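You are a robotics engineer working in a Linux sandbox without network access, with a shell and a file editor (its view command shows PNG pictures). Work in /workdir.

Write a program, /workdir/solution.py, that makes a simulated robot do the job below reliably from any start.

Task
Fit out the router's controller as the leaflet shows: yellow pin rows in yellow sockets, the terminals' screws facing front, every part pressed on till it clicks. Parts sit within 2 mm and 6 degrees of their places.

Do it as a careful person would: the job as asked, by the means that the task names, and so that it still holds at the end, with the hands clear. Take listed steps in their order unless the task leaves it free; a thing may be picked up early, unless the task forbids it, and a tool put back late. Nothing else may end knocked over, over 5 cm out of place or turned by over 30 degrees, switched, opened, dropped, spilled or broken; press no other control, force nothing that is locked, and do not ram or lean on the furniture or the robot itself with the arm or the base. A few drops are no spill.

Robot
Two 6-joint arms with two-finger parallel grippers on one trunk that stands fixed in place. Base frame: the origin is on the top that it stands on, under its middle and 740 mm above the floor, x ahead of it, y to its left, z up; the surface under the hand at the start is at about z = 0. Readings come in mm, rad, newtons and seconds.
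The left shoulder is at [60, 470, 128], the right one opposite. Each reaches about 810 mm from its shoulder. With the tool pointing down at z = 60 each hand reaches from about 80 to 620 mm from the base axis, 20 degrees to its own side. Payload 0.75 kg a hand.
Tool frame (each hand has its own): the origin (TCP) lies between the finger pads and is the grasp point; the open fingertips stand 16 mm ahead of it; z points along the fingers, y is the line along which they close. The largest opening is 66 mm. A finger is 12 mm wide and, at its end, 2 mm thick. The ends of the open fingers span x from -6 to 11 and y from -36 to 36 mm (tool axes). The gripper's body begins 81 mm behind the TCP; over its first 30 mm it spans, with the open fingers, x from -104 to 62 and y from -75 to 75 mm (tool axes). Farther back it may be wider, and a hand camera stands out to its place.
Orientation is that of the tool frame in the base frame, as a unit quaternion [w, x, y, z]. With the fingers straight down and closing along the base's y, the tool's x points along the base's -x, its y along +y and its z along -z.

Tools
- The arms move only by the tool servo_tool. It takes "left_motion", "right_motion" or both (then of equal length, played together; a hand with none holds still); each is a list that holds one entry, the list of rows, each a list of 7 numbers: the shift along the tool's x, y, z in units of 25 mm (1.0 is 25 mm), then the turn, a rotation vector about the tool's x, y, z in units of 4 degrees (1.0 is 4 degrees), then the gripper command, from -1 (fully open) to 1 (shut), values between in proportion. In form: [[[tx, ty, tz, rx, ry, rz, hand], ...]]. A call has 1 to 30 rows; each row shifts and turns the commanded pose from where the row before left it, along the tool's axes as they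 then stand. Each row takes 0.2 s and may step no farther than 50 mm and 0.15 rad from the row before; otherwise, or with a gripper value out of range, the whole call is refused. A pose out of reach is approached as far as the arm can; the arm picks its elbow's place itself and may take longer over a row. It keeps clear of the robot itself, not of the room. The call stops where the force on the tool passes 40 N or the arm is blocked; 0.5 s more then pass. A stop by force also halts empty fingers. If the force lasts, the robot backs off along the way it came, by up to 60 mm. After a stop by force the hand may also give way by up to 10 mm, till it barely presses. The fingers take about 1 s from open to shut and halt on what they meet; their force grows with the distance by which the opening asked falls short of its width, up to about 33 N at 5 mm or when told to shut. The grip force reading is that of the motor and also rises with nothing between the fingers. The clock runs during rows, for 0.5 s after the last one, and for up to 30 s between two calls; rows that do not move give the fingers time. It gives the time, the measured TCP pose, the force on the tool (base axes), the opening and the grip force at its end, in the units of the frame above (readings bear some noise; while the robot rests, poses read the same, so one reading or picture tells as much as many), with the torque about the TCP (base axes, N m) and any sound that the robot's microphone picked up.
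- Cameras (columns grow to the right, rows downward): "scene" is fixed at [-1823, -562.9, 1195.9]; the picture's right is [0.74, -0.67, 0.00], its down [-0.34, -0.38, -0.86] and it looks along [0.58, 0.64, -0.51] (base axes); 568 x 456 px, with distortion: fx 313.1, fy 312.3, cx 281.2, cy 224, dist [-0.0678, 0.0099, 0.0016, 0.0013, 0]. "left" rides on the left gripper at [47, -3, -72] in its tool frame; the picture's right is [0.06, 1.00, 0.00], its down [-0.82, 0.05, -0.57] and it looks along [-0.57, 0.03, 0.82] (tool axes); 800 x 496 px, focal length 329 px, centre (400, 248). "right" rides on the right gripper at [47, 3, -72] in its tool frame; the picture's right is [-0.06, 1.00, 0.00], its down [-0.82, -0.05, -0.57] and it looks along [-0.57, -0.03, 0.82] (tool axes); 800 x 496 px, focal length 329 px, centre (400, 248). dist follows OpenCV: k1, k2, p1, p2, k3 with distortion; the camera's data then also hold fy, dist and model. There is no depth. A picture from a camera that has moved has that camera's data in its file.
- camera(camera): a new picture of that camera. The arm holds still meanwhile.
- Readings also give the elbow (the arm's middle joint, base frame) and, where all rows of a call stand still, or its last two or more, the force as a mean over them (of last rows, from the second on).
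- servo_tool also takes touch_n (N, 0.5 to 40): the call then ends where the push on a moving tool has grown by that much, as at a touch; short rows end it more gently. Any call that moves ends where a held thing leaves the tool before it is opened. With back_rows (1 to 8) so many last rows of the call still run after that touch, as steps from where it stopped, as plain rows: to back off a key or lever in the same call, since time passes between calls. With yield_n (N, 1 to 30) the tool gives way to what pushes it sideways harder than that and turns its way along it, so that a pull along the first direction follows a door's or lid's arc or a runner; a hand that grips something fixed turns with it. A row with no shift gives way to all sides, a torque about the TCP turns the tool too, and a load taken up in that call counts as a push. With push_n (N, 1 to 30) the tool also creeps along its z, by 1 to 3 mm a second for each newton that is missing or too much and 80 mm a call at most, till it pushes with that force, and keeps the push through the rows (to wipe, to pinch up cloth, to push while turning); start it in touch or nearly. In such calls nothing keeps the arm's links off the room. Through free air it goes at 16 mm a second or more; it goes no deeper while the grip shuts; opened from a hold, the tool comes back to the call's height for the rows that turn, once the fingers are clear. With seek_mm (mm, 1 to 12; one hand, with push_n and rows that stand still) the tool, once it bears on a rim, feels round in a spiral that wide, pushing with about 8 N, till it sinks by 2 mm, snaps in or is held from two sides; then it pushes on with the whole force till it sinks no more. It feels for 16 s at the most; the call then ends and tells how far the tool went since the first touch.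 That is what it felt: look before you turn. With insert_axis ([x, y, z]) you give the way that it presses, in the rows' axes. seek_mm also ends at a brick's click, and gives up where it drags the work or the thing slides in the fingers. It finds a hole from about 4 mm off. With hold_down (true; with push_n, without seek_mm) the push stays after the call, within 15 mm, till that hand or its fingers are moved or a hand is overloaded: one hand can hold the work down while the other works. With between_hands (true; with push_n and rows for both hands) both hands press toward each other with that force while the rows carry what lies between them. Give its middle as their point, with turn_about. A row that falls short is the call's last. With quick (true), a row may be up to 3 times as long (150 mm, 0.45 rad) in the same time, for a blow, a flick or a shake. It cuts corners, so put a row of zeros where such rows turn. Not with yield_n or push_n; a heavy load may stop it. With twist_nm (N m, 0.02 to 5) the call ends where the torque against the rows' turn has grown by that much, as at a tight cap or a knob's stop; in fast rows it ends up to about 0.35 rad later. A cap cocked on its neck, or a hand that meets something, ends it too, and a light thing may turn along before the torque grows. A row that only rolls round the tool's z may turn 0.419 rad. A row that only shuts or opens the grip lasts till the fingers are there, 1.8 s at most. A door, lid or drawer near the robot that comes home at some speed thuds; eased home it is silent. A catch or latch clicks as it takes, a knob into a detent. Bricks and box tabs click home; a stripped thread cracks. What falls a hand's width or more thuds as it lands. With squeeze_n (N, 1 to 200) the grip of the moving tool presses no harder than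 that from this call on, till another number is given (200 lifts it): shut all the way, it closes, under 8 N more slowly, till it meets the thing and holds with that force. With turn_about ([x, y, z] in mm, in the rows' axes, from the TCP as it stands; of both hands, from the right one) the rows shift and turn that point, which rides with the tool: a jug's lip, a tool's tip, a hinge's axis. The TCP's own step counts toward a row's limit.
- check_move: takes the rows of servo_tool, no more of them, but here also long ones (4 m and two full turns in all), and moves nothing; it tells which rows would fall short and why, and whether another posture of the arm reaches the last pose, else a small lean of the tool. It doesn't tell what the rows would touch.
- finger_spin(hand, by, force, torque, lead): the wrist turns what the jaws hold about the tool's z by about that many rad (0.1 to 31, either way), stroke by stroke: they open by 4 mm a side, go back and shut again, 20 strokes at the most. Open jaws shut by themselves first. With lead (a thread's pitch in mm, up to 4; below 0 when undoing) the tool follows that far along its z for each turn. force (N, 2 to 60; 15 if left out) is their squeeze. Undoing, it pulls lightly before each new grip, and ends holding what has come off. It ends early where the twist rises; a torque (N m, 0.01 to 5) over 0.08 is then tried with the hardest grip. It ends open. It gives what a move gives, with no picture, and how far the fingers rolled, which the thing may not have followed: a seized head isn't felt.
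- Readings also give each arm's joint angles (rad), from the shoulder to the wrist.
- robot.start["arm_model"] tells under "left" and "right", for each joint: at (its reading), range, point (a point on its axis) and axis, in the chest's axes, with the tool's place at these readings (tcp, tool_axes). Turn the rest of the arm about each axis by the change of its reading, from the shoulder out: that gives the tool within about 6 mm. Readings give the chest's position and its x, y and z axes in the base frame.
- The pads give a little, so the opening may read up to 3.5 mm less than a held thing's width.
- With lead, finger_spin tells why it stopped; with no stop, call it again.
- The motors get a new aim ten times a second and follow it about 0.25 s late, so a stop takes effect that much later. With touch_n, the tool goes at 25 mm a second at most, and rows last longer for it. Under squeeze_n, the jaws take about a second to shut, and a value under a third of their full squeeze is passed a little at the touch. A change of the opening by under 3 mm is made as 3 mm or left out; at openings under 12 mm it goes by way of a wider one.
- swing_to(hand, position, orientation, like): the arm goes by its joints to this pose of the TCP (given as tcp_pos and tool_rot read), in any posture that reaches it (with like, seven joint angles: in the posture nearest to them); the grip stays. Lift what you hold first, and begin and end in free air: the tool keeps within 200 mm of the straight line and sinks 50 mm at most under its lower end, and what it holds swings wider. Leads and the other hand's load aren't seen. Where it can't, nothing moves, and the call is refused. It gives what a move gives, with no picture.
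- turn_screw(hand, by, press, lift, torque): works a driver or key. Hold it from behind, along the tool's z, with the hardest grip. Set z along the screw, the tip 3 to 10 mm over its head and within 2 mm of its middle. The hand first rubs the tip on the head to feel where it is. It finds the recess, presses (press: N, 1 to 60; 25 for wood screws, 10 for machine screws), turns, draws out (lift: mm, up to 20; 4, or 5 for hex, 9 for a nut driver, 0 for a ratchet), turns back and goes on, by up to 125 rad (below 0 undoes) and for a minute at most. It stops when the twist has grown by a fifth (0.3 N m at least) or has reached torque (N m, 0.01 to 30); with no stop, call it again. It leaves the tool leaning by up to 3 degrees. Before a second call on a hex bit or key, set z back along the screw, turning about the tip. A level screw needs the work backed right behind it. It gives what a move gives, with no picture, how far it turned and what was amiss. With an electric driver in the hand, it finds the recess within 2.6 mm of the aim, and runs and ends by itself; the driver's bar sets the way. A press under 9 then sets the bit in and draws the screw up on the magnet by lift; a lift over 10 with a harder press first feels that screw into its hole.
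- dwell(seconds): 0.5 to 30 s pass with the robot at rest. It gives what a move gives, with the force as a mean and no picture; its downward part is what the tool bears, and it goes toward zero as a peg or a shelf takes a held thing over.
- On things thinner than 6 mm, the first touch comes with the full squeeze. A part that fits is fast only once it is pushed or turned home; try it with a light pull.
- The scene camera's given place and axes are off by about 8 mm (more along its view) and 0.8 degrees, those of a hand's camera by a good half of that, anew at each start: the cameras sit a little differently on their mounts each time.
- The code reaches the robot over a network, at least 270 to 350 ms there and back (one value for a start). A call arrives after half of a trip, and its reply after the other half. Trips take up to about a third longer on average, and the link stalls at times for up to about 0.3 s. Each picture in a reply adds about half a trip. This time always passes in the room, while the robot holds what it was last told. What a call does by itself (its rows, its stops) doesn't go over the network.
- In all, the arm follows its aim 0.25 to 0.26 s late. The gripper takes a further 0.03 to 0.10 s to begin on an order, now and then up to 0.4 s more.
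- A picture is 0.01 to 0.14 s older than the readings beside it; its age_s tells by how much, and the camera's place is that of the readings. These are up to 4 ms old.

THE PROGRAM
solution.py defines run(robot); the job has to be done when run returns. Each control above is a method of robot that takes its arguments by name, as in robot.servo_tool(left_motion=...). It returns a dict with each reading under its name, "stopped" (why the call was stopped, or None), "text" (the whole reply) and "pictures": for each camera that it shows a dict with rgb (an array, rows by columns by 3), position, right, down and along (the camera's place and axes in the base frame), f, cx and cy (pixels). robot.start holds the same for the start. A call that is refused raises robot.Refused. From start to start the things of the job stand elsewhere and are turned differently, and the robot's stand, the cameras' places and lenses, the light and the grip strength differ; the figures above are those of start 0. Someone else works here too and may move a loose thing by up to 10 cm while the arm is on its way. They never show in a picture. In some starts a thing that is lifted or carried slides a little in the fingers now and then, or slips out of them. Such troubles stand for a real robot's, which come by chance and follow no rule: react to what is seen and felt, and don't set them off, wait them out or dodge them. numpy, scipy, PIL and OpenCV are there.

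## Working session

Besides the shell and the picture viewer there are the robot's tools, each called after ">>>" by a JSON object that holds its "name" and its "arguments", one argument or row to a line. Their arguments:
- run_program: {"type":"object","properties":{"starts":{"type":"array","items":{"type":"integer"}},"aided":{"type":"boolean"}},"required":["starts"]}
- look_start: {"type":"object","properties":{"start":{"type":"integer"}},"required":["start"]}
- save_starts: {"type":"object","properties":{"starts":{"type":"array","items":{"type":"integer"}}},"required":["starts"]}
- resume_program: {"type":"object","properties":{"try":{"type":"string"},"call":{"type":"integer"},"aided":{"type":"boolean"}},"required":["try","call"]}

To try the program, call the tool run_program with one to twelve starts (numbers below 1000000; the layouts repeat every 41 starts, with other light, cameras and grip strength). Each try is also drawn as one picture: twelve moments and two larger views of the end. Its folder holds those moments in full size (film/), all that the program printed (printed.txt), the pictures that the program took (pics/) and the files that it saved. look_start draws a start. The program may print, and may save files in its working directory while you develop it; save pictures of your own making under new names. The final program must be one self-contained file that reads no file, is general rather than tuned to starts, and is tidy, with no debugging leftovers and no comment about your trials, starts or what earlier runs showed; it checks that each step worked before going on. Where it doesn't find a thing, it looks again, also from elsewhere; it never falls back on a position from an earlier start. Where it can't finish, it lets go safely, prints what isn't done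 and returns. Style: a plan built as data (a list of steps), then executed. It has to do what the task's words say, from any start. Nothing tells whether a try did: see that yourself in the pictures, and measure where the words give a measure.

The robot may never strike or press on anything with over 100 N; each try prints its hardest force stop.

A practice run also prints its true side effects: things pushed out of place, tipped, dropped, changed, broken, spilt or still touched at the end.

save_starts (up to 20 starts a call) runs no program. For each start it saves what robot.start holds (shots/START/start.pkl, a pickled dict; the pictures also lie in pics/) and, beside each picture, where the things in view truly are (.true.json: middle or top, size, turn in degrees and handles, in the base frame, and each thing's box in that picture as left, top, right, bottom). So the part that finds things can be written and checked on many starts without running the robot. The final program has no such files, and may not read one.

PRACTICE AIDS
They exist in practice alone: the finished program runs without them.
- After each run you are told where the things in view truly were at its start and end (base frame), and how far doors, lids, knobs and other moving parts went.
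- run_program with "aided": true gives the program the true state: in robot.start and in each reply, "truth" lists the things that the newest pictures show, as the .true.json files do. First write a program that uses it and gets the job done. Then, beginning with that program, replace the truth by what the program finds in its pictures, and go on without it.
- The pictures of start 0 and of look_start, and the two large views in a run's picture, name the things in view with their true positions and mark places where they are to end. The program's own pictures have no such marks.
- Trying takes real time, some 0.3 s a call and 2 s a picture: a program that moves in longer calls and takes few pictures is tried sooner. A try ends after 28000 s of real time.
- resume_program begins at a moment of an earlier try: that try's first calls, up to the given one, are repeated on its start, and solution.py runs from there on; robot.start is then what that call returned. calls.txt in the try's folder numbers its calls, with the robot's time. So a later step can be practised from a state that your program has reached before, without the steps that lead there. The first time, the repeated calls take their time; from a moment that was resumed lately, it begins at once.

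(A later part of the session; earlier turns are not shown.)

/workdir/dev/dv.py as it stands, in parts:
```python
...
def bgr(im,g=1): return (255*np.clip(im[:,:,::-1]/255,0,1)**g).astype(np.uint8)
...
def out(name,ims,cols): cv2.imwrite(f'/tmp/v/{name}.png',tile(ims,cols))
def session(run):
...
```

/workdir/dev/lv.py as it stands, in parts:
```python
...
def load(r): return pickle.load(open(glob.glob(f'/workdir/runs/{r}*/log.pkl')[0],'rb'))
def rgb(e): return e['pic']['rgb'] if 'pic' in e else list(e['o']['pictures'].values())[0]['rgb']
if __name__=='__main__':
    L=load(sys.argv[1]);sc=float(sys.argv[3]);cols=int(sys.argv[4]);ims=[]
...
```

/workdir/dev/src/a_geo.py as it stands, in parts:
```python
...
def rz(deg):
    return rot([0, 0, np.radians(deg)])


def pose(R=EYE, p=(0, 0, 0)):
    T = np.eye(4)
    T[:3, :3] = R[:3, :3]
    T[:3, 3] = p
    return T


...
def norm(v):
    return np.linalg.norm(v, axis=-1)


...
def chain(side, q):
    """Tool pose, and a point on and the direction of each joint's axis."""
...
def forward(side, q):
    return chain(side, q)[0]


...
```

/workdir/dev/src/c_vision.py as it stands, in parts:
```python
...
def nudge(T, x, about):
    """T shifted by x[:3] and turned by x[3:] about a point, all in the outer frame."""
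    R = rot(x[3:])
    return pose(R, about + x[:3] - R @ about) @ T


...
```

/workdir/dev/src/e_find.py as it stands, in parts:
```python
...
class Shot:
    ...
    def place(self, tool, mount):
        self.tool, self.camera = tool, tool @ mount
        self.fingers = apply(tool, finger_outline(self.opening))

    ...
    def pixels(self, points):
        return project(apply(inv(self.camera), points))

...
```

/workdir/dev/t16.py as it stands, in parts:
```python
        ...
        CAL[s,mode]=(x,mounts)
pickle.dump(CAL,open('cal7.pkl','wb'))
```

View /workdir/start0/pics/000_scene.png

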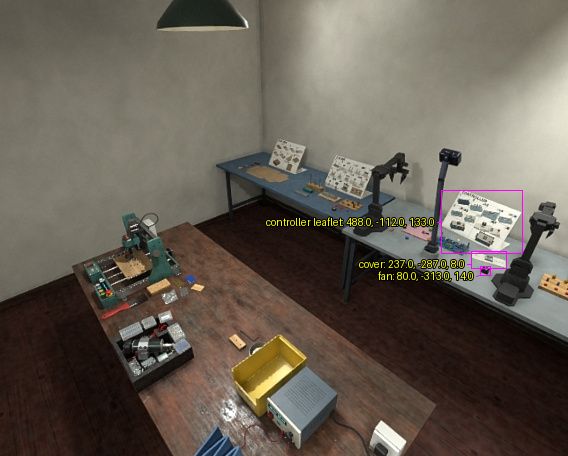

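```bash
cd /workdir/dev; mkdir -p /tmp/v; python3 lv.py 007_start0 a 0.8 2 survey; cat pmodel.py; cat e1.py; ls /workdir/shots | head -30; ls /workdir/runs/007_start0 /workdir/runs/007_start0/film
```

```text
from geo import *
def pins(m,n,along,off,w,z0,z1):
    return [cbox(m,*(((i-(n-1)/2)*2.54,off) if along=='x' else (off,(i-(n-1)/2)*2.54)),w,w,z0,z1) for i in range(n)]
PP=dict(
 driver=dict(pw=.9,z1=6,z2=8.5,z3=10.1,z4=13,z5=22,L=20.3,W=15.2,hw=2.5,hl=20.3,sx=13,sy=13,fw=1.1,g=6.35,st=.3),
 module=dict(pw=.9,z1=6,z2=8.5,z3=10.1,z5=16,L=45,W=18,hw=2.5,hl=38.1,cy0=-18,cy1=6,cw=12,uy0=14.5,uy1=22.5,uw=7.5,uz=13.5,g=7.62,sw=1.8,sx=7.8,st=.3),
 relay=dict(pw=.9,z1=6,z2=8.5,z5=24,L=20,W=16,hw=2.5,hl=12.7,g=7.62),
 motor=dict(z1=8,z5=22,L=23,W=11.5,fl=20,fw=8,kw=3,kx=5.5,bx=0,hx=0,hw=5,hl=3.6,sz=16,sr=1.5,pitch=5.08),
 power=dict(z1=8,z5=22,L=17,W=11.5,fl=14,fw=8,kw=3,kx=5.5,bx=0,hx=0,hw=5,hl=3.6,sz=16,sr=1.5,pitch=7.62),
 fan=dict(W=40,z5=28,r=19,hr=8,hz=28.1),
 knob=dict(r=9.8,z5=18),
 cover=dict(L=196,W=88,z1=3,z5=15,co=47,ci=41,r=17,hx=37,hy=91,hr=2.5,sx=-21,sy=-74,sr=5,cx=0,cy=0))
def driver(p):
    g=type('o',(),p)
    P=[cbox('purple',0,0,g.L,g.W,g.z2,g.z3),cbox('yellow',0,g.g,g.hl,g.hw,g.z1,g.z2),cbox('black',0,-g.g,g.hl,g.hw,g.z1,g.z2),cbox('alu',0,0,g.sx,g.sy,g.z3,g.z4)]
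    P+=[cbox('alu',i*(g.sx-g.fw)/4,0,g.fw,g.sy,g.z4,g.z5) for i in range(-2,3)]+[cbox('black',0,0,g.sx-1,g.sy-.6,g.z4,g.z5-.3)]
    return Shape(P+pins('gold',8,'x',g.g,g.pw,0,g.z1)+pins('gold',8,'x',-g.g,g.pw,0,g.z1))
def module(p):
    g=type('o',(),p)
    P=[cbox('red',0,0,g.W,g.L,g.z2,g.z3),cbox('yellow',-g.g,0,g.hw,g.hl,g.z1,g.z2),cbox('black',g.g,0,g.hw,g.hl,g.z1,g.z2),
       box('metal',-g.cw/2,g.cw/2,g.cy0,g.cy1,g.z3,g.z5),box('metal',-g.uw/2,g.uw/2,g.uy0,g.uy1,g.z3,g.uz),cbox('yellow',-g.sx,0,g.sw,g.hl,g.z3,g.z3+g.st)]
    return Shape(P+pins('gold',15,'y',g.g,g.pw,0,g.z1)+pins('gold',15,'y',-g.g,g.pw,0,g.z1))
def relay(p):
    g=type('o',(),p)
    P=[cbox('blue',0,0,g.W,g.L,g.z2,g.z5)]+[cbox('black',0,s*g.g,g.hl,g.hw,g.z1,g.z2) for s in (-1,1)]
    return Shape(P+pins('gold',5,'x',g.g,g.pw,0,g.z1)+pins('gold',5,'x',-g.g,g.pw,0,g.z1))
def term(m,n):
    def f(p):
        g=type('o',(),p)
        P=[cbox(m,g.bx,0,g.W,g.L,g.z1,g.z5),cbox(m,0,0,g.fw,g.fl,0,g.z1),box(m,0,g.kx,-g.kw/2,g.kw/2,0,g.z1)]
        for i in range(n):
            y=(i-(n-1)/2)*g.pitch
            P+=[cbox('black',g.hx,y,g.hw,g.hl,g.z5-1,g.z5+.05),cbox('metal',g.bx-g.W/2,y,.3,2*g.sr,g.sz-g.sr,g.sz+g.sr)]
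        return Shape(P)
    return f
def fan(p):
    g=type('o',(),p); return Shape([cbox('black',0,0,g.W,g.W,0,g.z5),cyl('hole',0,0,g.r,1,g.z5+.05),cyl('white',0,0,g.hr,1,g.hz)])
def knob(p):
    g=type('o',(),p); return Shape([cyl('red',0,0,g.r,0,g.z5)])
def cover(p):
    g=type('o',(),p); P=[cbox('cream',0,0,g.W,g.L,0,g.z1),cyl('hole',g.cx,g.cy,g.r,1,g.z1+.05),cyl('hole',g.sx,g.sy,g.sr,1,g.z1+.05)]
    w=(g.co-g.ci)/2;c=(g.co+g.ci)/4
    for s in (-1,1):
        P+=[cbox('cream',g.cx+s*c,g.cy,w,g.co,g.z1,g.z5),cbox('cream',g.cx,g.cy+s*c,g.co,w,g.z1,g.z5)]+[cyl('hole',s*g.hx,t*g.hy,g.hr,1,g.z1+.05) for t in (-1,1)]
    return Shape(P)
MK=dict(driver=driver,module=module,relay=relay,motor=term('green',4),power=term('orange',2),fan=fan,knob=knob,cover=cover)

def run(robot):
    robot=Rec(robot);A={s:Arm(robot,s) for s in ('left','right')}
    try:
        seen={}
        def add(o):
            for t in o.get('truth') or []:
                if max(t['size'])<200 and abs(t['centre'][1])<490 and t['centre'][2]<40: seen[tuple(t['centre'])]=t
        for side,sg in (('left',1),('right',-1)):
            a=A[side]
            for k,(x,y,z,yaw,tilt) in enumerate([(430,280,280,0,0),(300,250,280,0,0),(170,250,280,0,-8),(220,300,260,-150,0),(260,170,250,-80,0)]):
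                T=pose(rz(yaw*sg)@ry(-tilt)@DOWN,(x,y*sg,z))
                if k==0: a.swing(T)
                else: a.joint(T)
                add(a.pic('survey'))
            for w in (40,14,66): a.grip(w);a.pic('finger')
            a.joint(pose(DOWN,(280,380*sg,280)))
        rng=np.random.default_rng(0)
        for side,sg in (('left',1),('right',-1)):
            a=A[side]
            for t in sorted(seen.values(),key=lambda t:-sg*t['centre'][1]):
                c=np.array(t['centre'])
                if (c[1]>0)!=(sg>0): continue
                az=np.degrees(np.arctan2(*(c-SHOULDER[side])[1::-1]));n=0
                for yaw,tilt in ((-40,0),(50,0),(0,0),(0,15),(40,15),(-40,15),(0,30)):
                    T=view(c,az+yaw,tilt,200 if t['name']=='cover' else 160)
                    if n>=2 or not ok(side,T) or (T[0,3]>400 and abs(T[1,3])<380) or np.hypot(*T[:2,3])<170: continue
                    if n==0: a.joint(shift(0,0,30)@T) if ok(side,shift(0,0,30)@T) else None
                    a.joint(T);a.pic('part');LOG[-1]['thing']=t;n+=1
                if n==0: print('no view',t)
            a.joint(pose(DOWN,(280,380*sg,280)))
        print(sorted(t['name'] for t in seen.values()))
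    finally: save()
0
1
10
11
12
13
14
15
16
17
18
19
2
3
4
5
6
7
8
9
/workdir/runs/007_start0:
calls.txt
film
film.png
log.pkl
pics
printed.txt
solution.py

/workdir/runs/007_start0/film:
00_0s.png
01_11s.png
02_30s.png
03_40s.png
04_53s.png
05_67s.png
06_86s.png
07_97s.png
08_110s.png
09_126s.png
10_153s.png
11_163s.png
```

View /tmp/v/a.png

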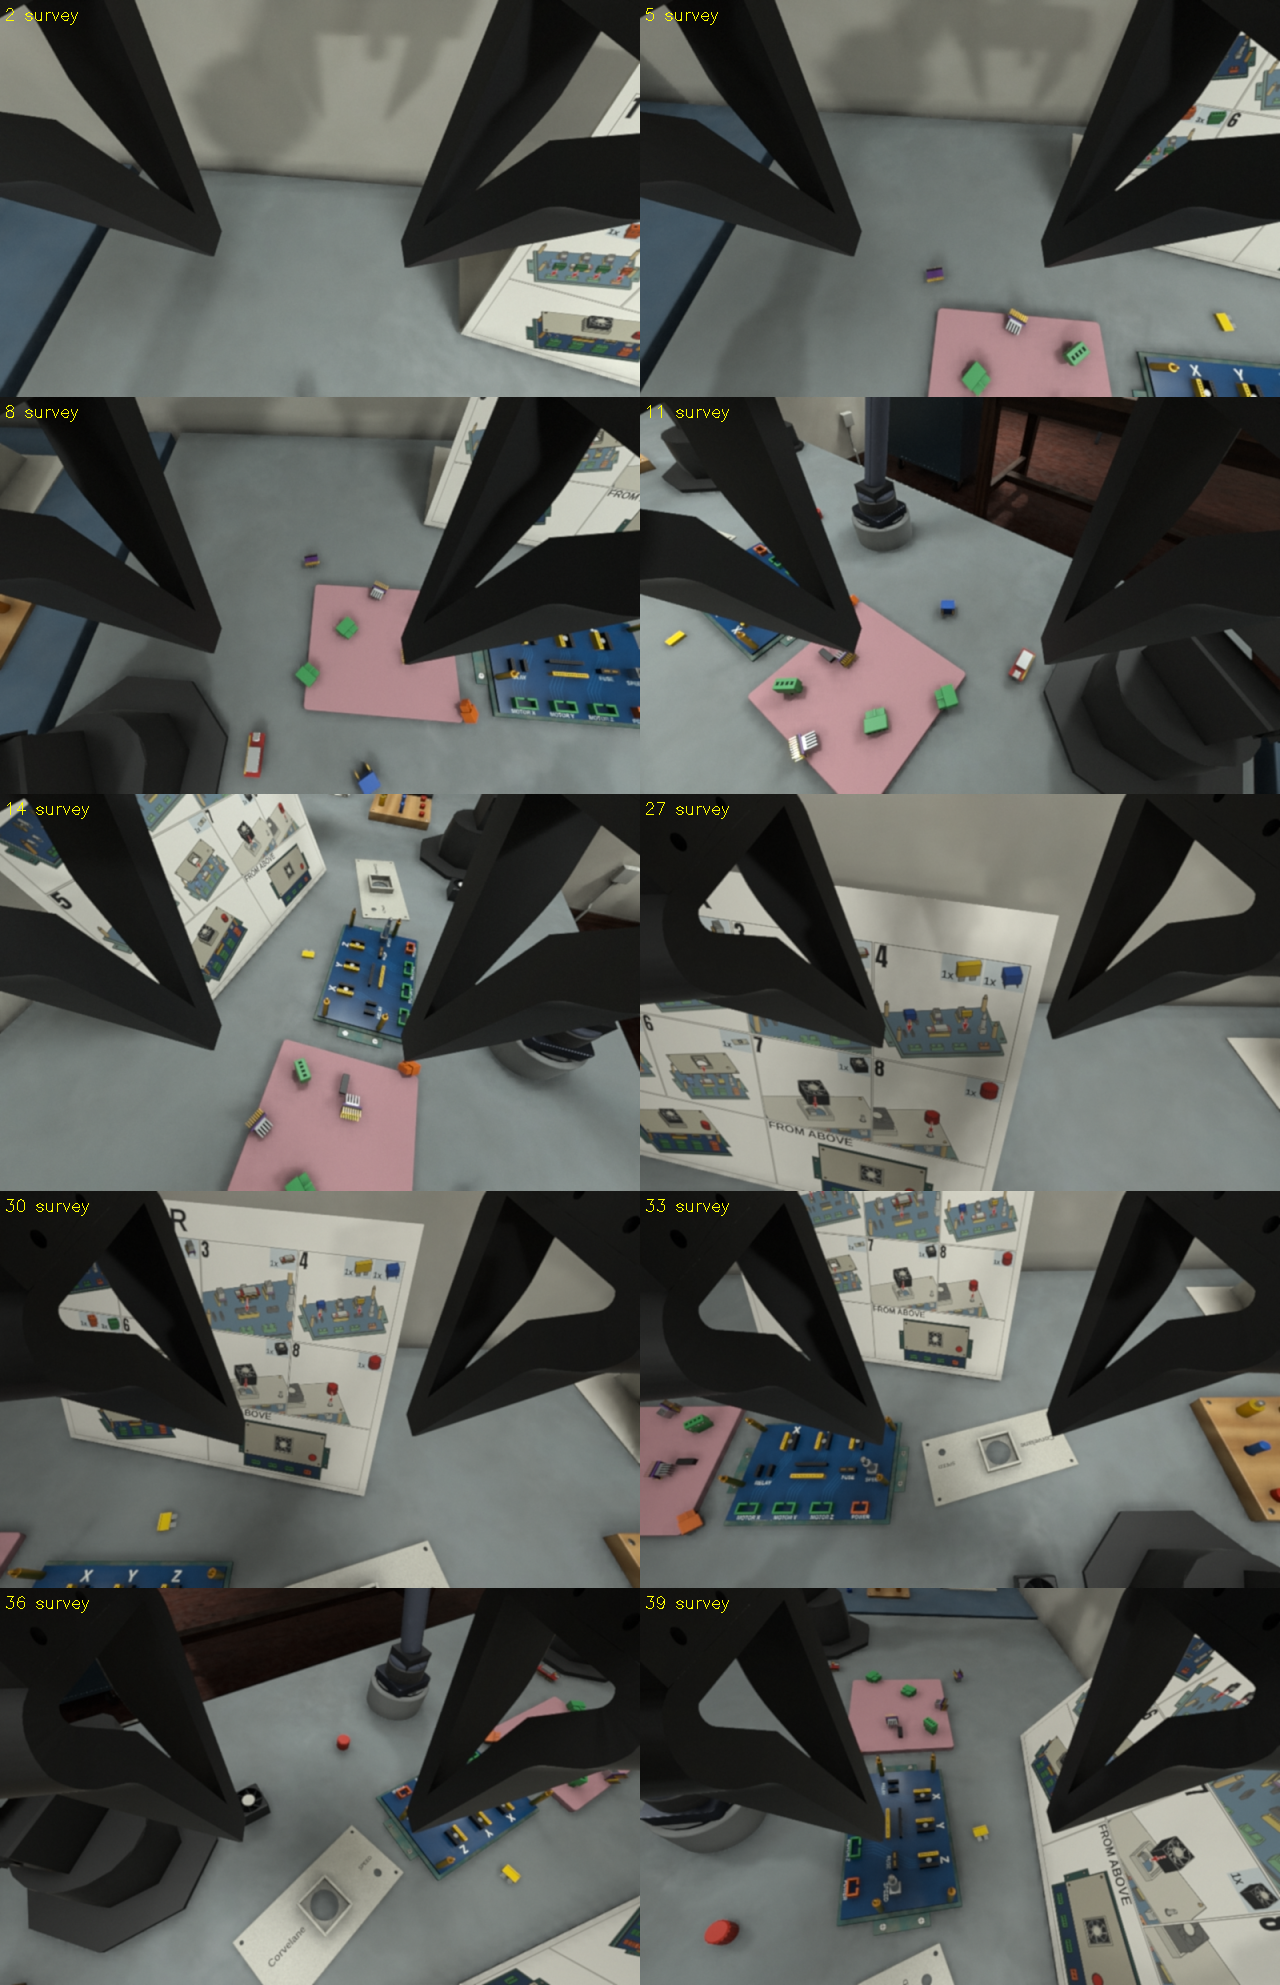

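```bash
cd /workdir/dev; cat > t17.py <<'E'
from dv import *
for s in (0,2):
    L=load(f'007_start{s}');seen=[]
    for i,e in enumerate(L):
        if e['kind']=='camera' and e.get('tag')=='part':
            t=e['thing']
            if t not in seen: seen.append(t);print(s,i,e['side'],{k:v for k,v in t.items() if k not in('box',)})
E
python3 t17.py; tail -30 /workdir/runs/007_start0/printed.txt | cut -c1-300; cat /workdir/shots/0/pics/*left.true.json | head -50
```

```text
0 55 left {'name': 'processor module', 'centre': [89.0, 331.0, 8.0], 'size': [45.0, 18.0, 16.0], 'yaw': -178.0, 'tilt': 0, 'foot_top_z': [0.0, 16.0]}
0 63 left {'name': 'stepper driver', 'centre': [348.0, 289.0, 11.0], 'size': [15.0, 20.0, 22.0], 'yaw': 14.0, 'tilt': 180, 'foot_top_z': [0.0, 22.0]}
0 71 left {'name': 'motor terminal', 'centre': [181.0, 278.0, 16.0], 'size': [23.0, 12.0, 22.0], 'yaw': -126.0, 'tilt': 90, 'foot_top_z': [10.0, 22.0]}
0 79 left {'name': 'motor terminal', 'centre': [244.0, 231.0, 16.0], 'size': [23.0, 12.0, 22.0], 'yaw': 140.0, 'tilt': 90, 'foot_top_z': [10.0, 22.0]}
0 87 left {'name': 'relay', 'centre': [76.0, 203.0, 8.0], 'size': [20.0, 16.0, 24.0], 'yaw': -55.0, 'tilt': 90, 'foot_top_z': [0.0, 16.0]}
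0 95 left {'name': 'stepper driver', 'centre': [301.0, 189.0, 17.0], 'size': [15.0, 20.0, 22.0], 'yaw': 155.0, 'tilt': 100, 'foot_top_z': [8.0, 27.0]}
0 103 left {'name': 'stepper driver', 'centre': [213.0, 148.0, 17.0], 'size': [15.0, 20.0, 22.0], 'yaw': -86.0, 'tilt': 100, 'foot_top_z': [8.0, 27.0]}
0 111 left {'name': 'motor terminal', 'centre': [275.0, 127.0, 21.0], 'size': [23.0, 12.0, 22.0], 'yaw': -53.0, 'tilt': 0, 'foot_top_z': [10.0, 32.0]}
0 119 left {'name': 'power terminal', 'centre': [154.0, 85.0, 14.0], 'size': [17.0, 12.0, 22.0], 'yaw': -40.0, 'tilt': 113, 'foot_top_z': [0.0, 27.0]}
0 129 right {'name': 'fan', 'centre': [80.0, -313.0, 14.0], 'size': [40.0, 40.0, 28.0], 'yaw': 92.0, 'tilt': 0, 'foot_top_z': [0.0, 28.0]}
0 137 right {'name': 'cover', 'centre': [237.0, -287.0, 8.0], 'size': [196.0, 88.0, 15.0], 'yaw': 105.0, 'tilt': 0, 'foot_top_z': [0.0, 15.0]}
0 145 right {'name': 'speed knob', 'centre': [45.0, -140.0, 9.0], 'size': [20.0, 20.0, 18.0], 'yaw': 50.0, 'tilt': 0, 'foot_top_z': [0.0, 18.0]}
0 153 right {'name': 'fuse', 'centre': [324.0, -64.0, 2.0], 'size': [19.0, 5.0, 19.0], 'yaw': -171.0, 'tilt': 87, 'foot_top_z': [-1.0, 6.0]}
2 55 left {'name': 'stepper driver', 'centre': [375.0, 198.0, 7.0], 'size': [15.0, 20.0, 22.0], 'yaw': 176.0, 'tilt': 100, 'foot_top_z': [-2.0, 17.0]}
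2 63 left {'name': 'motor terminal', 'centre': [257.0, 193.0, 21.0], 'size': [23.0, 12.0, 22.0], 'yaw': -65.0, 'tilt': 0, 'foot_top_z': [10.0, 32.0]}
2 71 left {'name': 'stepper driver', 'centre': [395.0, 157.0, 11.0], 'size': [15.0, 20.0, 22.0], 'yaw': -150.0, 'tilt': 180, 'foot_top_z': [0.0, 22.0]}
2 79 left {'name': 'stepper driver', 'centre': [303.0, 145.0, 17.0], 'size': [15.0, 20.0, 22.0], 'yaw': 0.0, 'tilt': 100, 'foot_top_z': [8.0, 27.0]}
2 87 left {'name': 'processor module', 'centre': [140.0, 141.0, 8.0], 'size': [45.0, 18.0, 16.0], 'yaw': -131.0, 'tilt': 0, 'foot_top_z': [0.0, 16.0]}
2 95 left {'name': 'motor terminal', 'centre': [231.0, 137.0, 21.0], 'size': [23.0, 12.0, 22.0], 'yaw': -60.0, 'tilt': 0, 'foot_top_z': [10.0, 32.0]}
2 103 left {'name': 'motor terminal', 'centre': [303.0, 105.0, 21.0], 'size': [23.0, 12.0, 22.0], 'yaw': -83.0, 'tilt': 0, 'foot_top_z': [10.0, 32.0]}
2 113 right {'name': 'speed knob', 'centre': [439.0, -369.0, 9.0], 'size': [20.0, 20.0, 18.0], 'yaw': 159.0, 'tilt': 0, 'foot_top_z': [0.0, 18.0]}
2 121 right {'name': 'cover', 'centre': [223.0, -286.0, 8.0], 'size': [196.0, 88.0, 15.0], 'yaw': 7.0, 'tilt': 0, 'foot_top_z': [0.0, 15.0]}
2 129 right {'name': 'fan', 'centre': [396.0, -263.0, 14.0], 'size': [40.0, 40.0, 28.0], 'yaw': 132.0, 'tilt': 0, 'foot_top_z': [0.0, 28.0]}
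2 137 right {'name': 'relay', 'centre': [178.0, -118.0, 8.0], 'size': [20.0, 16.0, 24.0], 'yaw': -36.0, 'tilt': 90, 'foot_top_z': [0.0, 16.0]}
right_moment: [0.12, -0.23, 0.01]
right_opening: 65.5
right_grip_force: 0.1
right_joint angles: [0.393, -0.386, 0.0, 1.796, 0.002, 1.744, 0.393]
right_elbow: [7.0, -492.0, 427.9]
left joints allow a turn about the tool's z of: [2.269, -3.84]
chest position: [-0.0, -0.0, 128.0]
chest axes: [[1.0, 0.0, 0.0], [0.0, 1.0, 0.0], [0.0, 0.0, 1.0]]
!! time: 54.7
left_tcp_pos: [92.6, 346.7, 107.8]
left_tool_rot: [0.002, 0.854, 0.521, -0.001]
left_force: [1.5, 1.5, 5.0]
left_moment: [0.26, 0.09, -0.02]
left_opening: 66.0
left_grip_force: 0.0
left_joint angles: [1.311, -0.756, 0.0, 2.595, 0.0, 1.299, -0.735]
left_elbow: [17.9, 627.1, 386.9]
left hand out of reach, approached as far as the arm can: row 1 (row 1: the arm would meet the robot's body; short by 5.0 mm and 0.105 rad)
right_tcp_pos: [277.9, -379.7, 276.7]
right_tool_rot: [-0.005, 0.001, 1.0, -0.002]
right_force: [4.6, 2.7, 0.7]
right_moment: [0.08, -0.18, 0.02]
right_opening: 65.5
right_grip_force: 0.0
right_joint angles: [0.393, -0.386, 0.0, 1.796, 0.002, 1.744, 0.393]
right_elbow: [7.0, -492.0, 427.9]
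left joints allow a turn about the tool's z of: [2.269, -3.665]
chest position: [-0.0, -0.0, 128.0]
chest axes: [[1.0, 0.0, 0.0], [0.0, 1.0, 0.0], [0.0, 0.0, 1.0]]
['cover', 'fan', 'fuse', 'motor terminal', 'motor terminal', 'motor terminal', 'power terminal', 'processor module', 'relay', 'speed knob', 'stepper driver', 'stepper driver', 'stepper driver']
{"time_s": 0.0, "things": [{"name": "stepper driver", "centre": [301.0, 189.0, 17.0], "size": [15.0, 20.0, 22.0], "yaw": 155.0, "tilt": 100, "foot_top_z": [8.0, 27.0], "box": [45, 0, 87, 17]}, {"name": "stepper driver", "centre": [348.0, 289.0, 11.0], "size": [15.0, 20.0, 22.0], "yaw": 14.0, "tilt": 180, "foot_top_z": [0.0, 22.0], "box": [184, 60, 220, 83]}, {"name": "cover", "centre": [237.0, -287.0, 8.0], "size": [196.0, 88.0, 15.0], "yaw": 105.0, "tilt": 0, "foot_top_z": [0.0, 15.0]}, {"name": "fan", "centre": [80.0, -313.0, 14.0], "size": [40.0, 40.0, 28.0], "yaw": 92.0, "tilt": 0, "foot_top_z": [0.0, 28.0]}, {"name": "controller leaflet", "centre": [488.0, -112.0, 133.0], "size": [420.0, 193.0, 265.0], "yaw": -101.0, "tilt": 0, "foot_top_z": [0.0, 265.0], "box": [0, 127, 81, 218]}]}
```

```bash
cd /workdir/dev; cat > t17.py <<'E'
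from dv import *
CAL=pickle.load(open('cal7.pkl','rb'))
def grav(side,q):
    T,P,A=chain(side,q); s,e,w=P[0],P[2],P[3]
    ms=[(0.8,s+(e-s)*.68,1),(.4,e+(w-e)*.35,2),(.4,e+(w-e)*.8,3),(.12,w+T[:3,2]*45,4),(.55,w+T[:3,2]*75-T[:3,0]*18,5)]
    return np.array([sum(A[j]@np.cross(c-P[j],[0,0,-9.81*m]) for m,c,k in ms if k>=j) for j in range(6)])/1000
def calibrated(s):
    S,_=session(f'007_start{s}');x,mounts=CAL[s,1]
    for sh in S:
        y=x[0 if sh.side=='left' else 18:];M=mounts[sh.side][0]
        sh.place(forward(sh.side,sh.q+y[:6]*.01+grav(sh.side,sh.q)*y[12:18]*.01),nudge(M,y[6:12]*[1,1,1,.01,.01,.01],M[:3,3]))
    return S,pose(rz(x[38]),(x[36],x[37],0))
def crop(sh,c,r=30,n=210,g=.8):
    u=sh.pixels(np.array(c,float));d=norm(sh.camera[:3,3]-c);r=r*FOCAL/d;sc=n/2/r
    return cv2.warpAffine(bgr(sh.image,g),np.array([[sc,0,-(u[0]-r)*sc],[0,sc,-(u[1]-r)*sc]]),(n,n),flags=cv2.INTER_CUBIC)
if __name__=='__main__':
    ims={}
    for s in (0,2,3,4,5,6):
        S,B=calibrated(s)
        for sh in S:
            if sh.e['tag']=='part':
                t=sh.e['thing'];o=crop(sh,t['centre'],max(t['size'])*.85+3);cv2.putText(o,f"{s}:{sh.i} t{t['tilt']}",(3,14),0,.45,(0,255,255),1);ims.setdefault(t['name'].split()[-1],[]).append(o)
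    for k,v in ims.items(): out('p_'+k,v,7);print(k,len(v))
    out('p_a',ims['fuse']+ims['relay']+ims['module'],7)
    out('p_b',ims['fan']+ims['knob']+ims['cover'],7)
E
python3 t17.py
```

```text
module 12
driver 33
terminal 46
relay 12
fan 12
cover 12
knob 10
fuse 10
```

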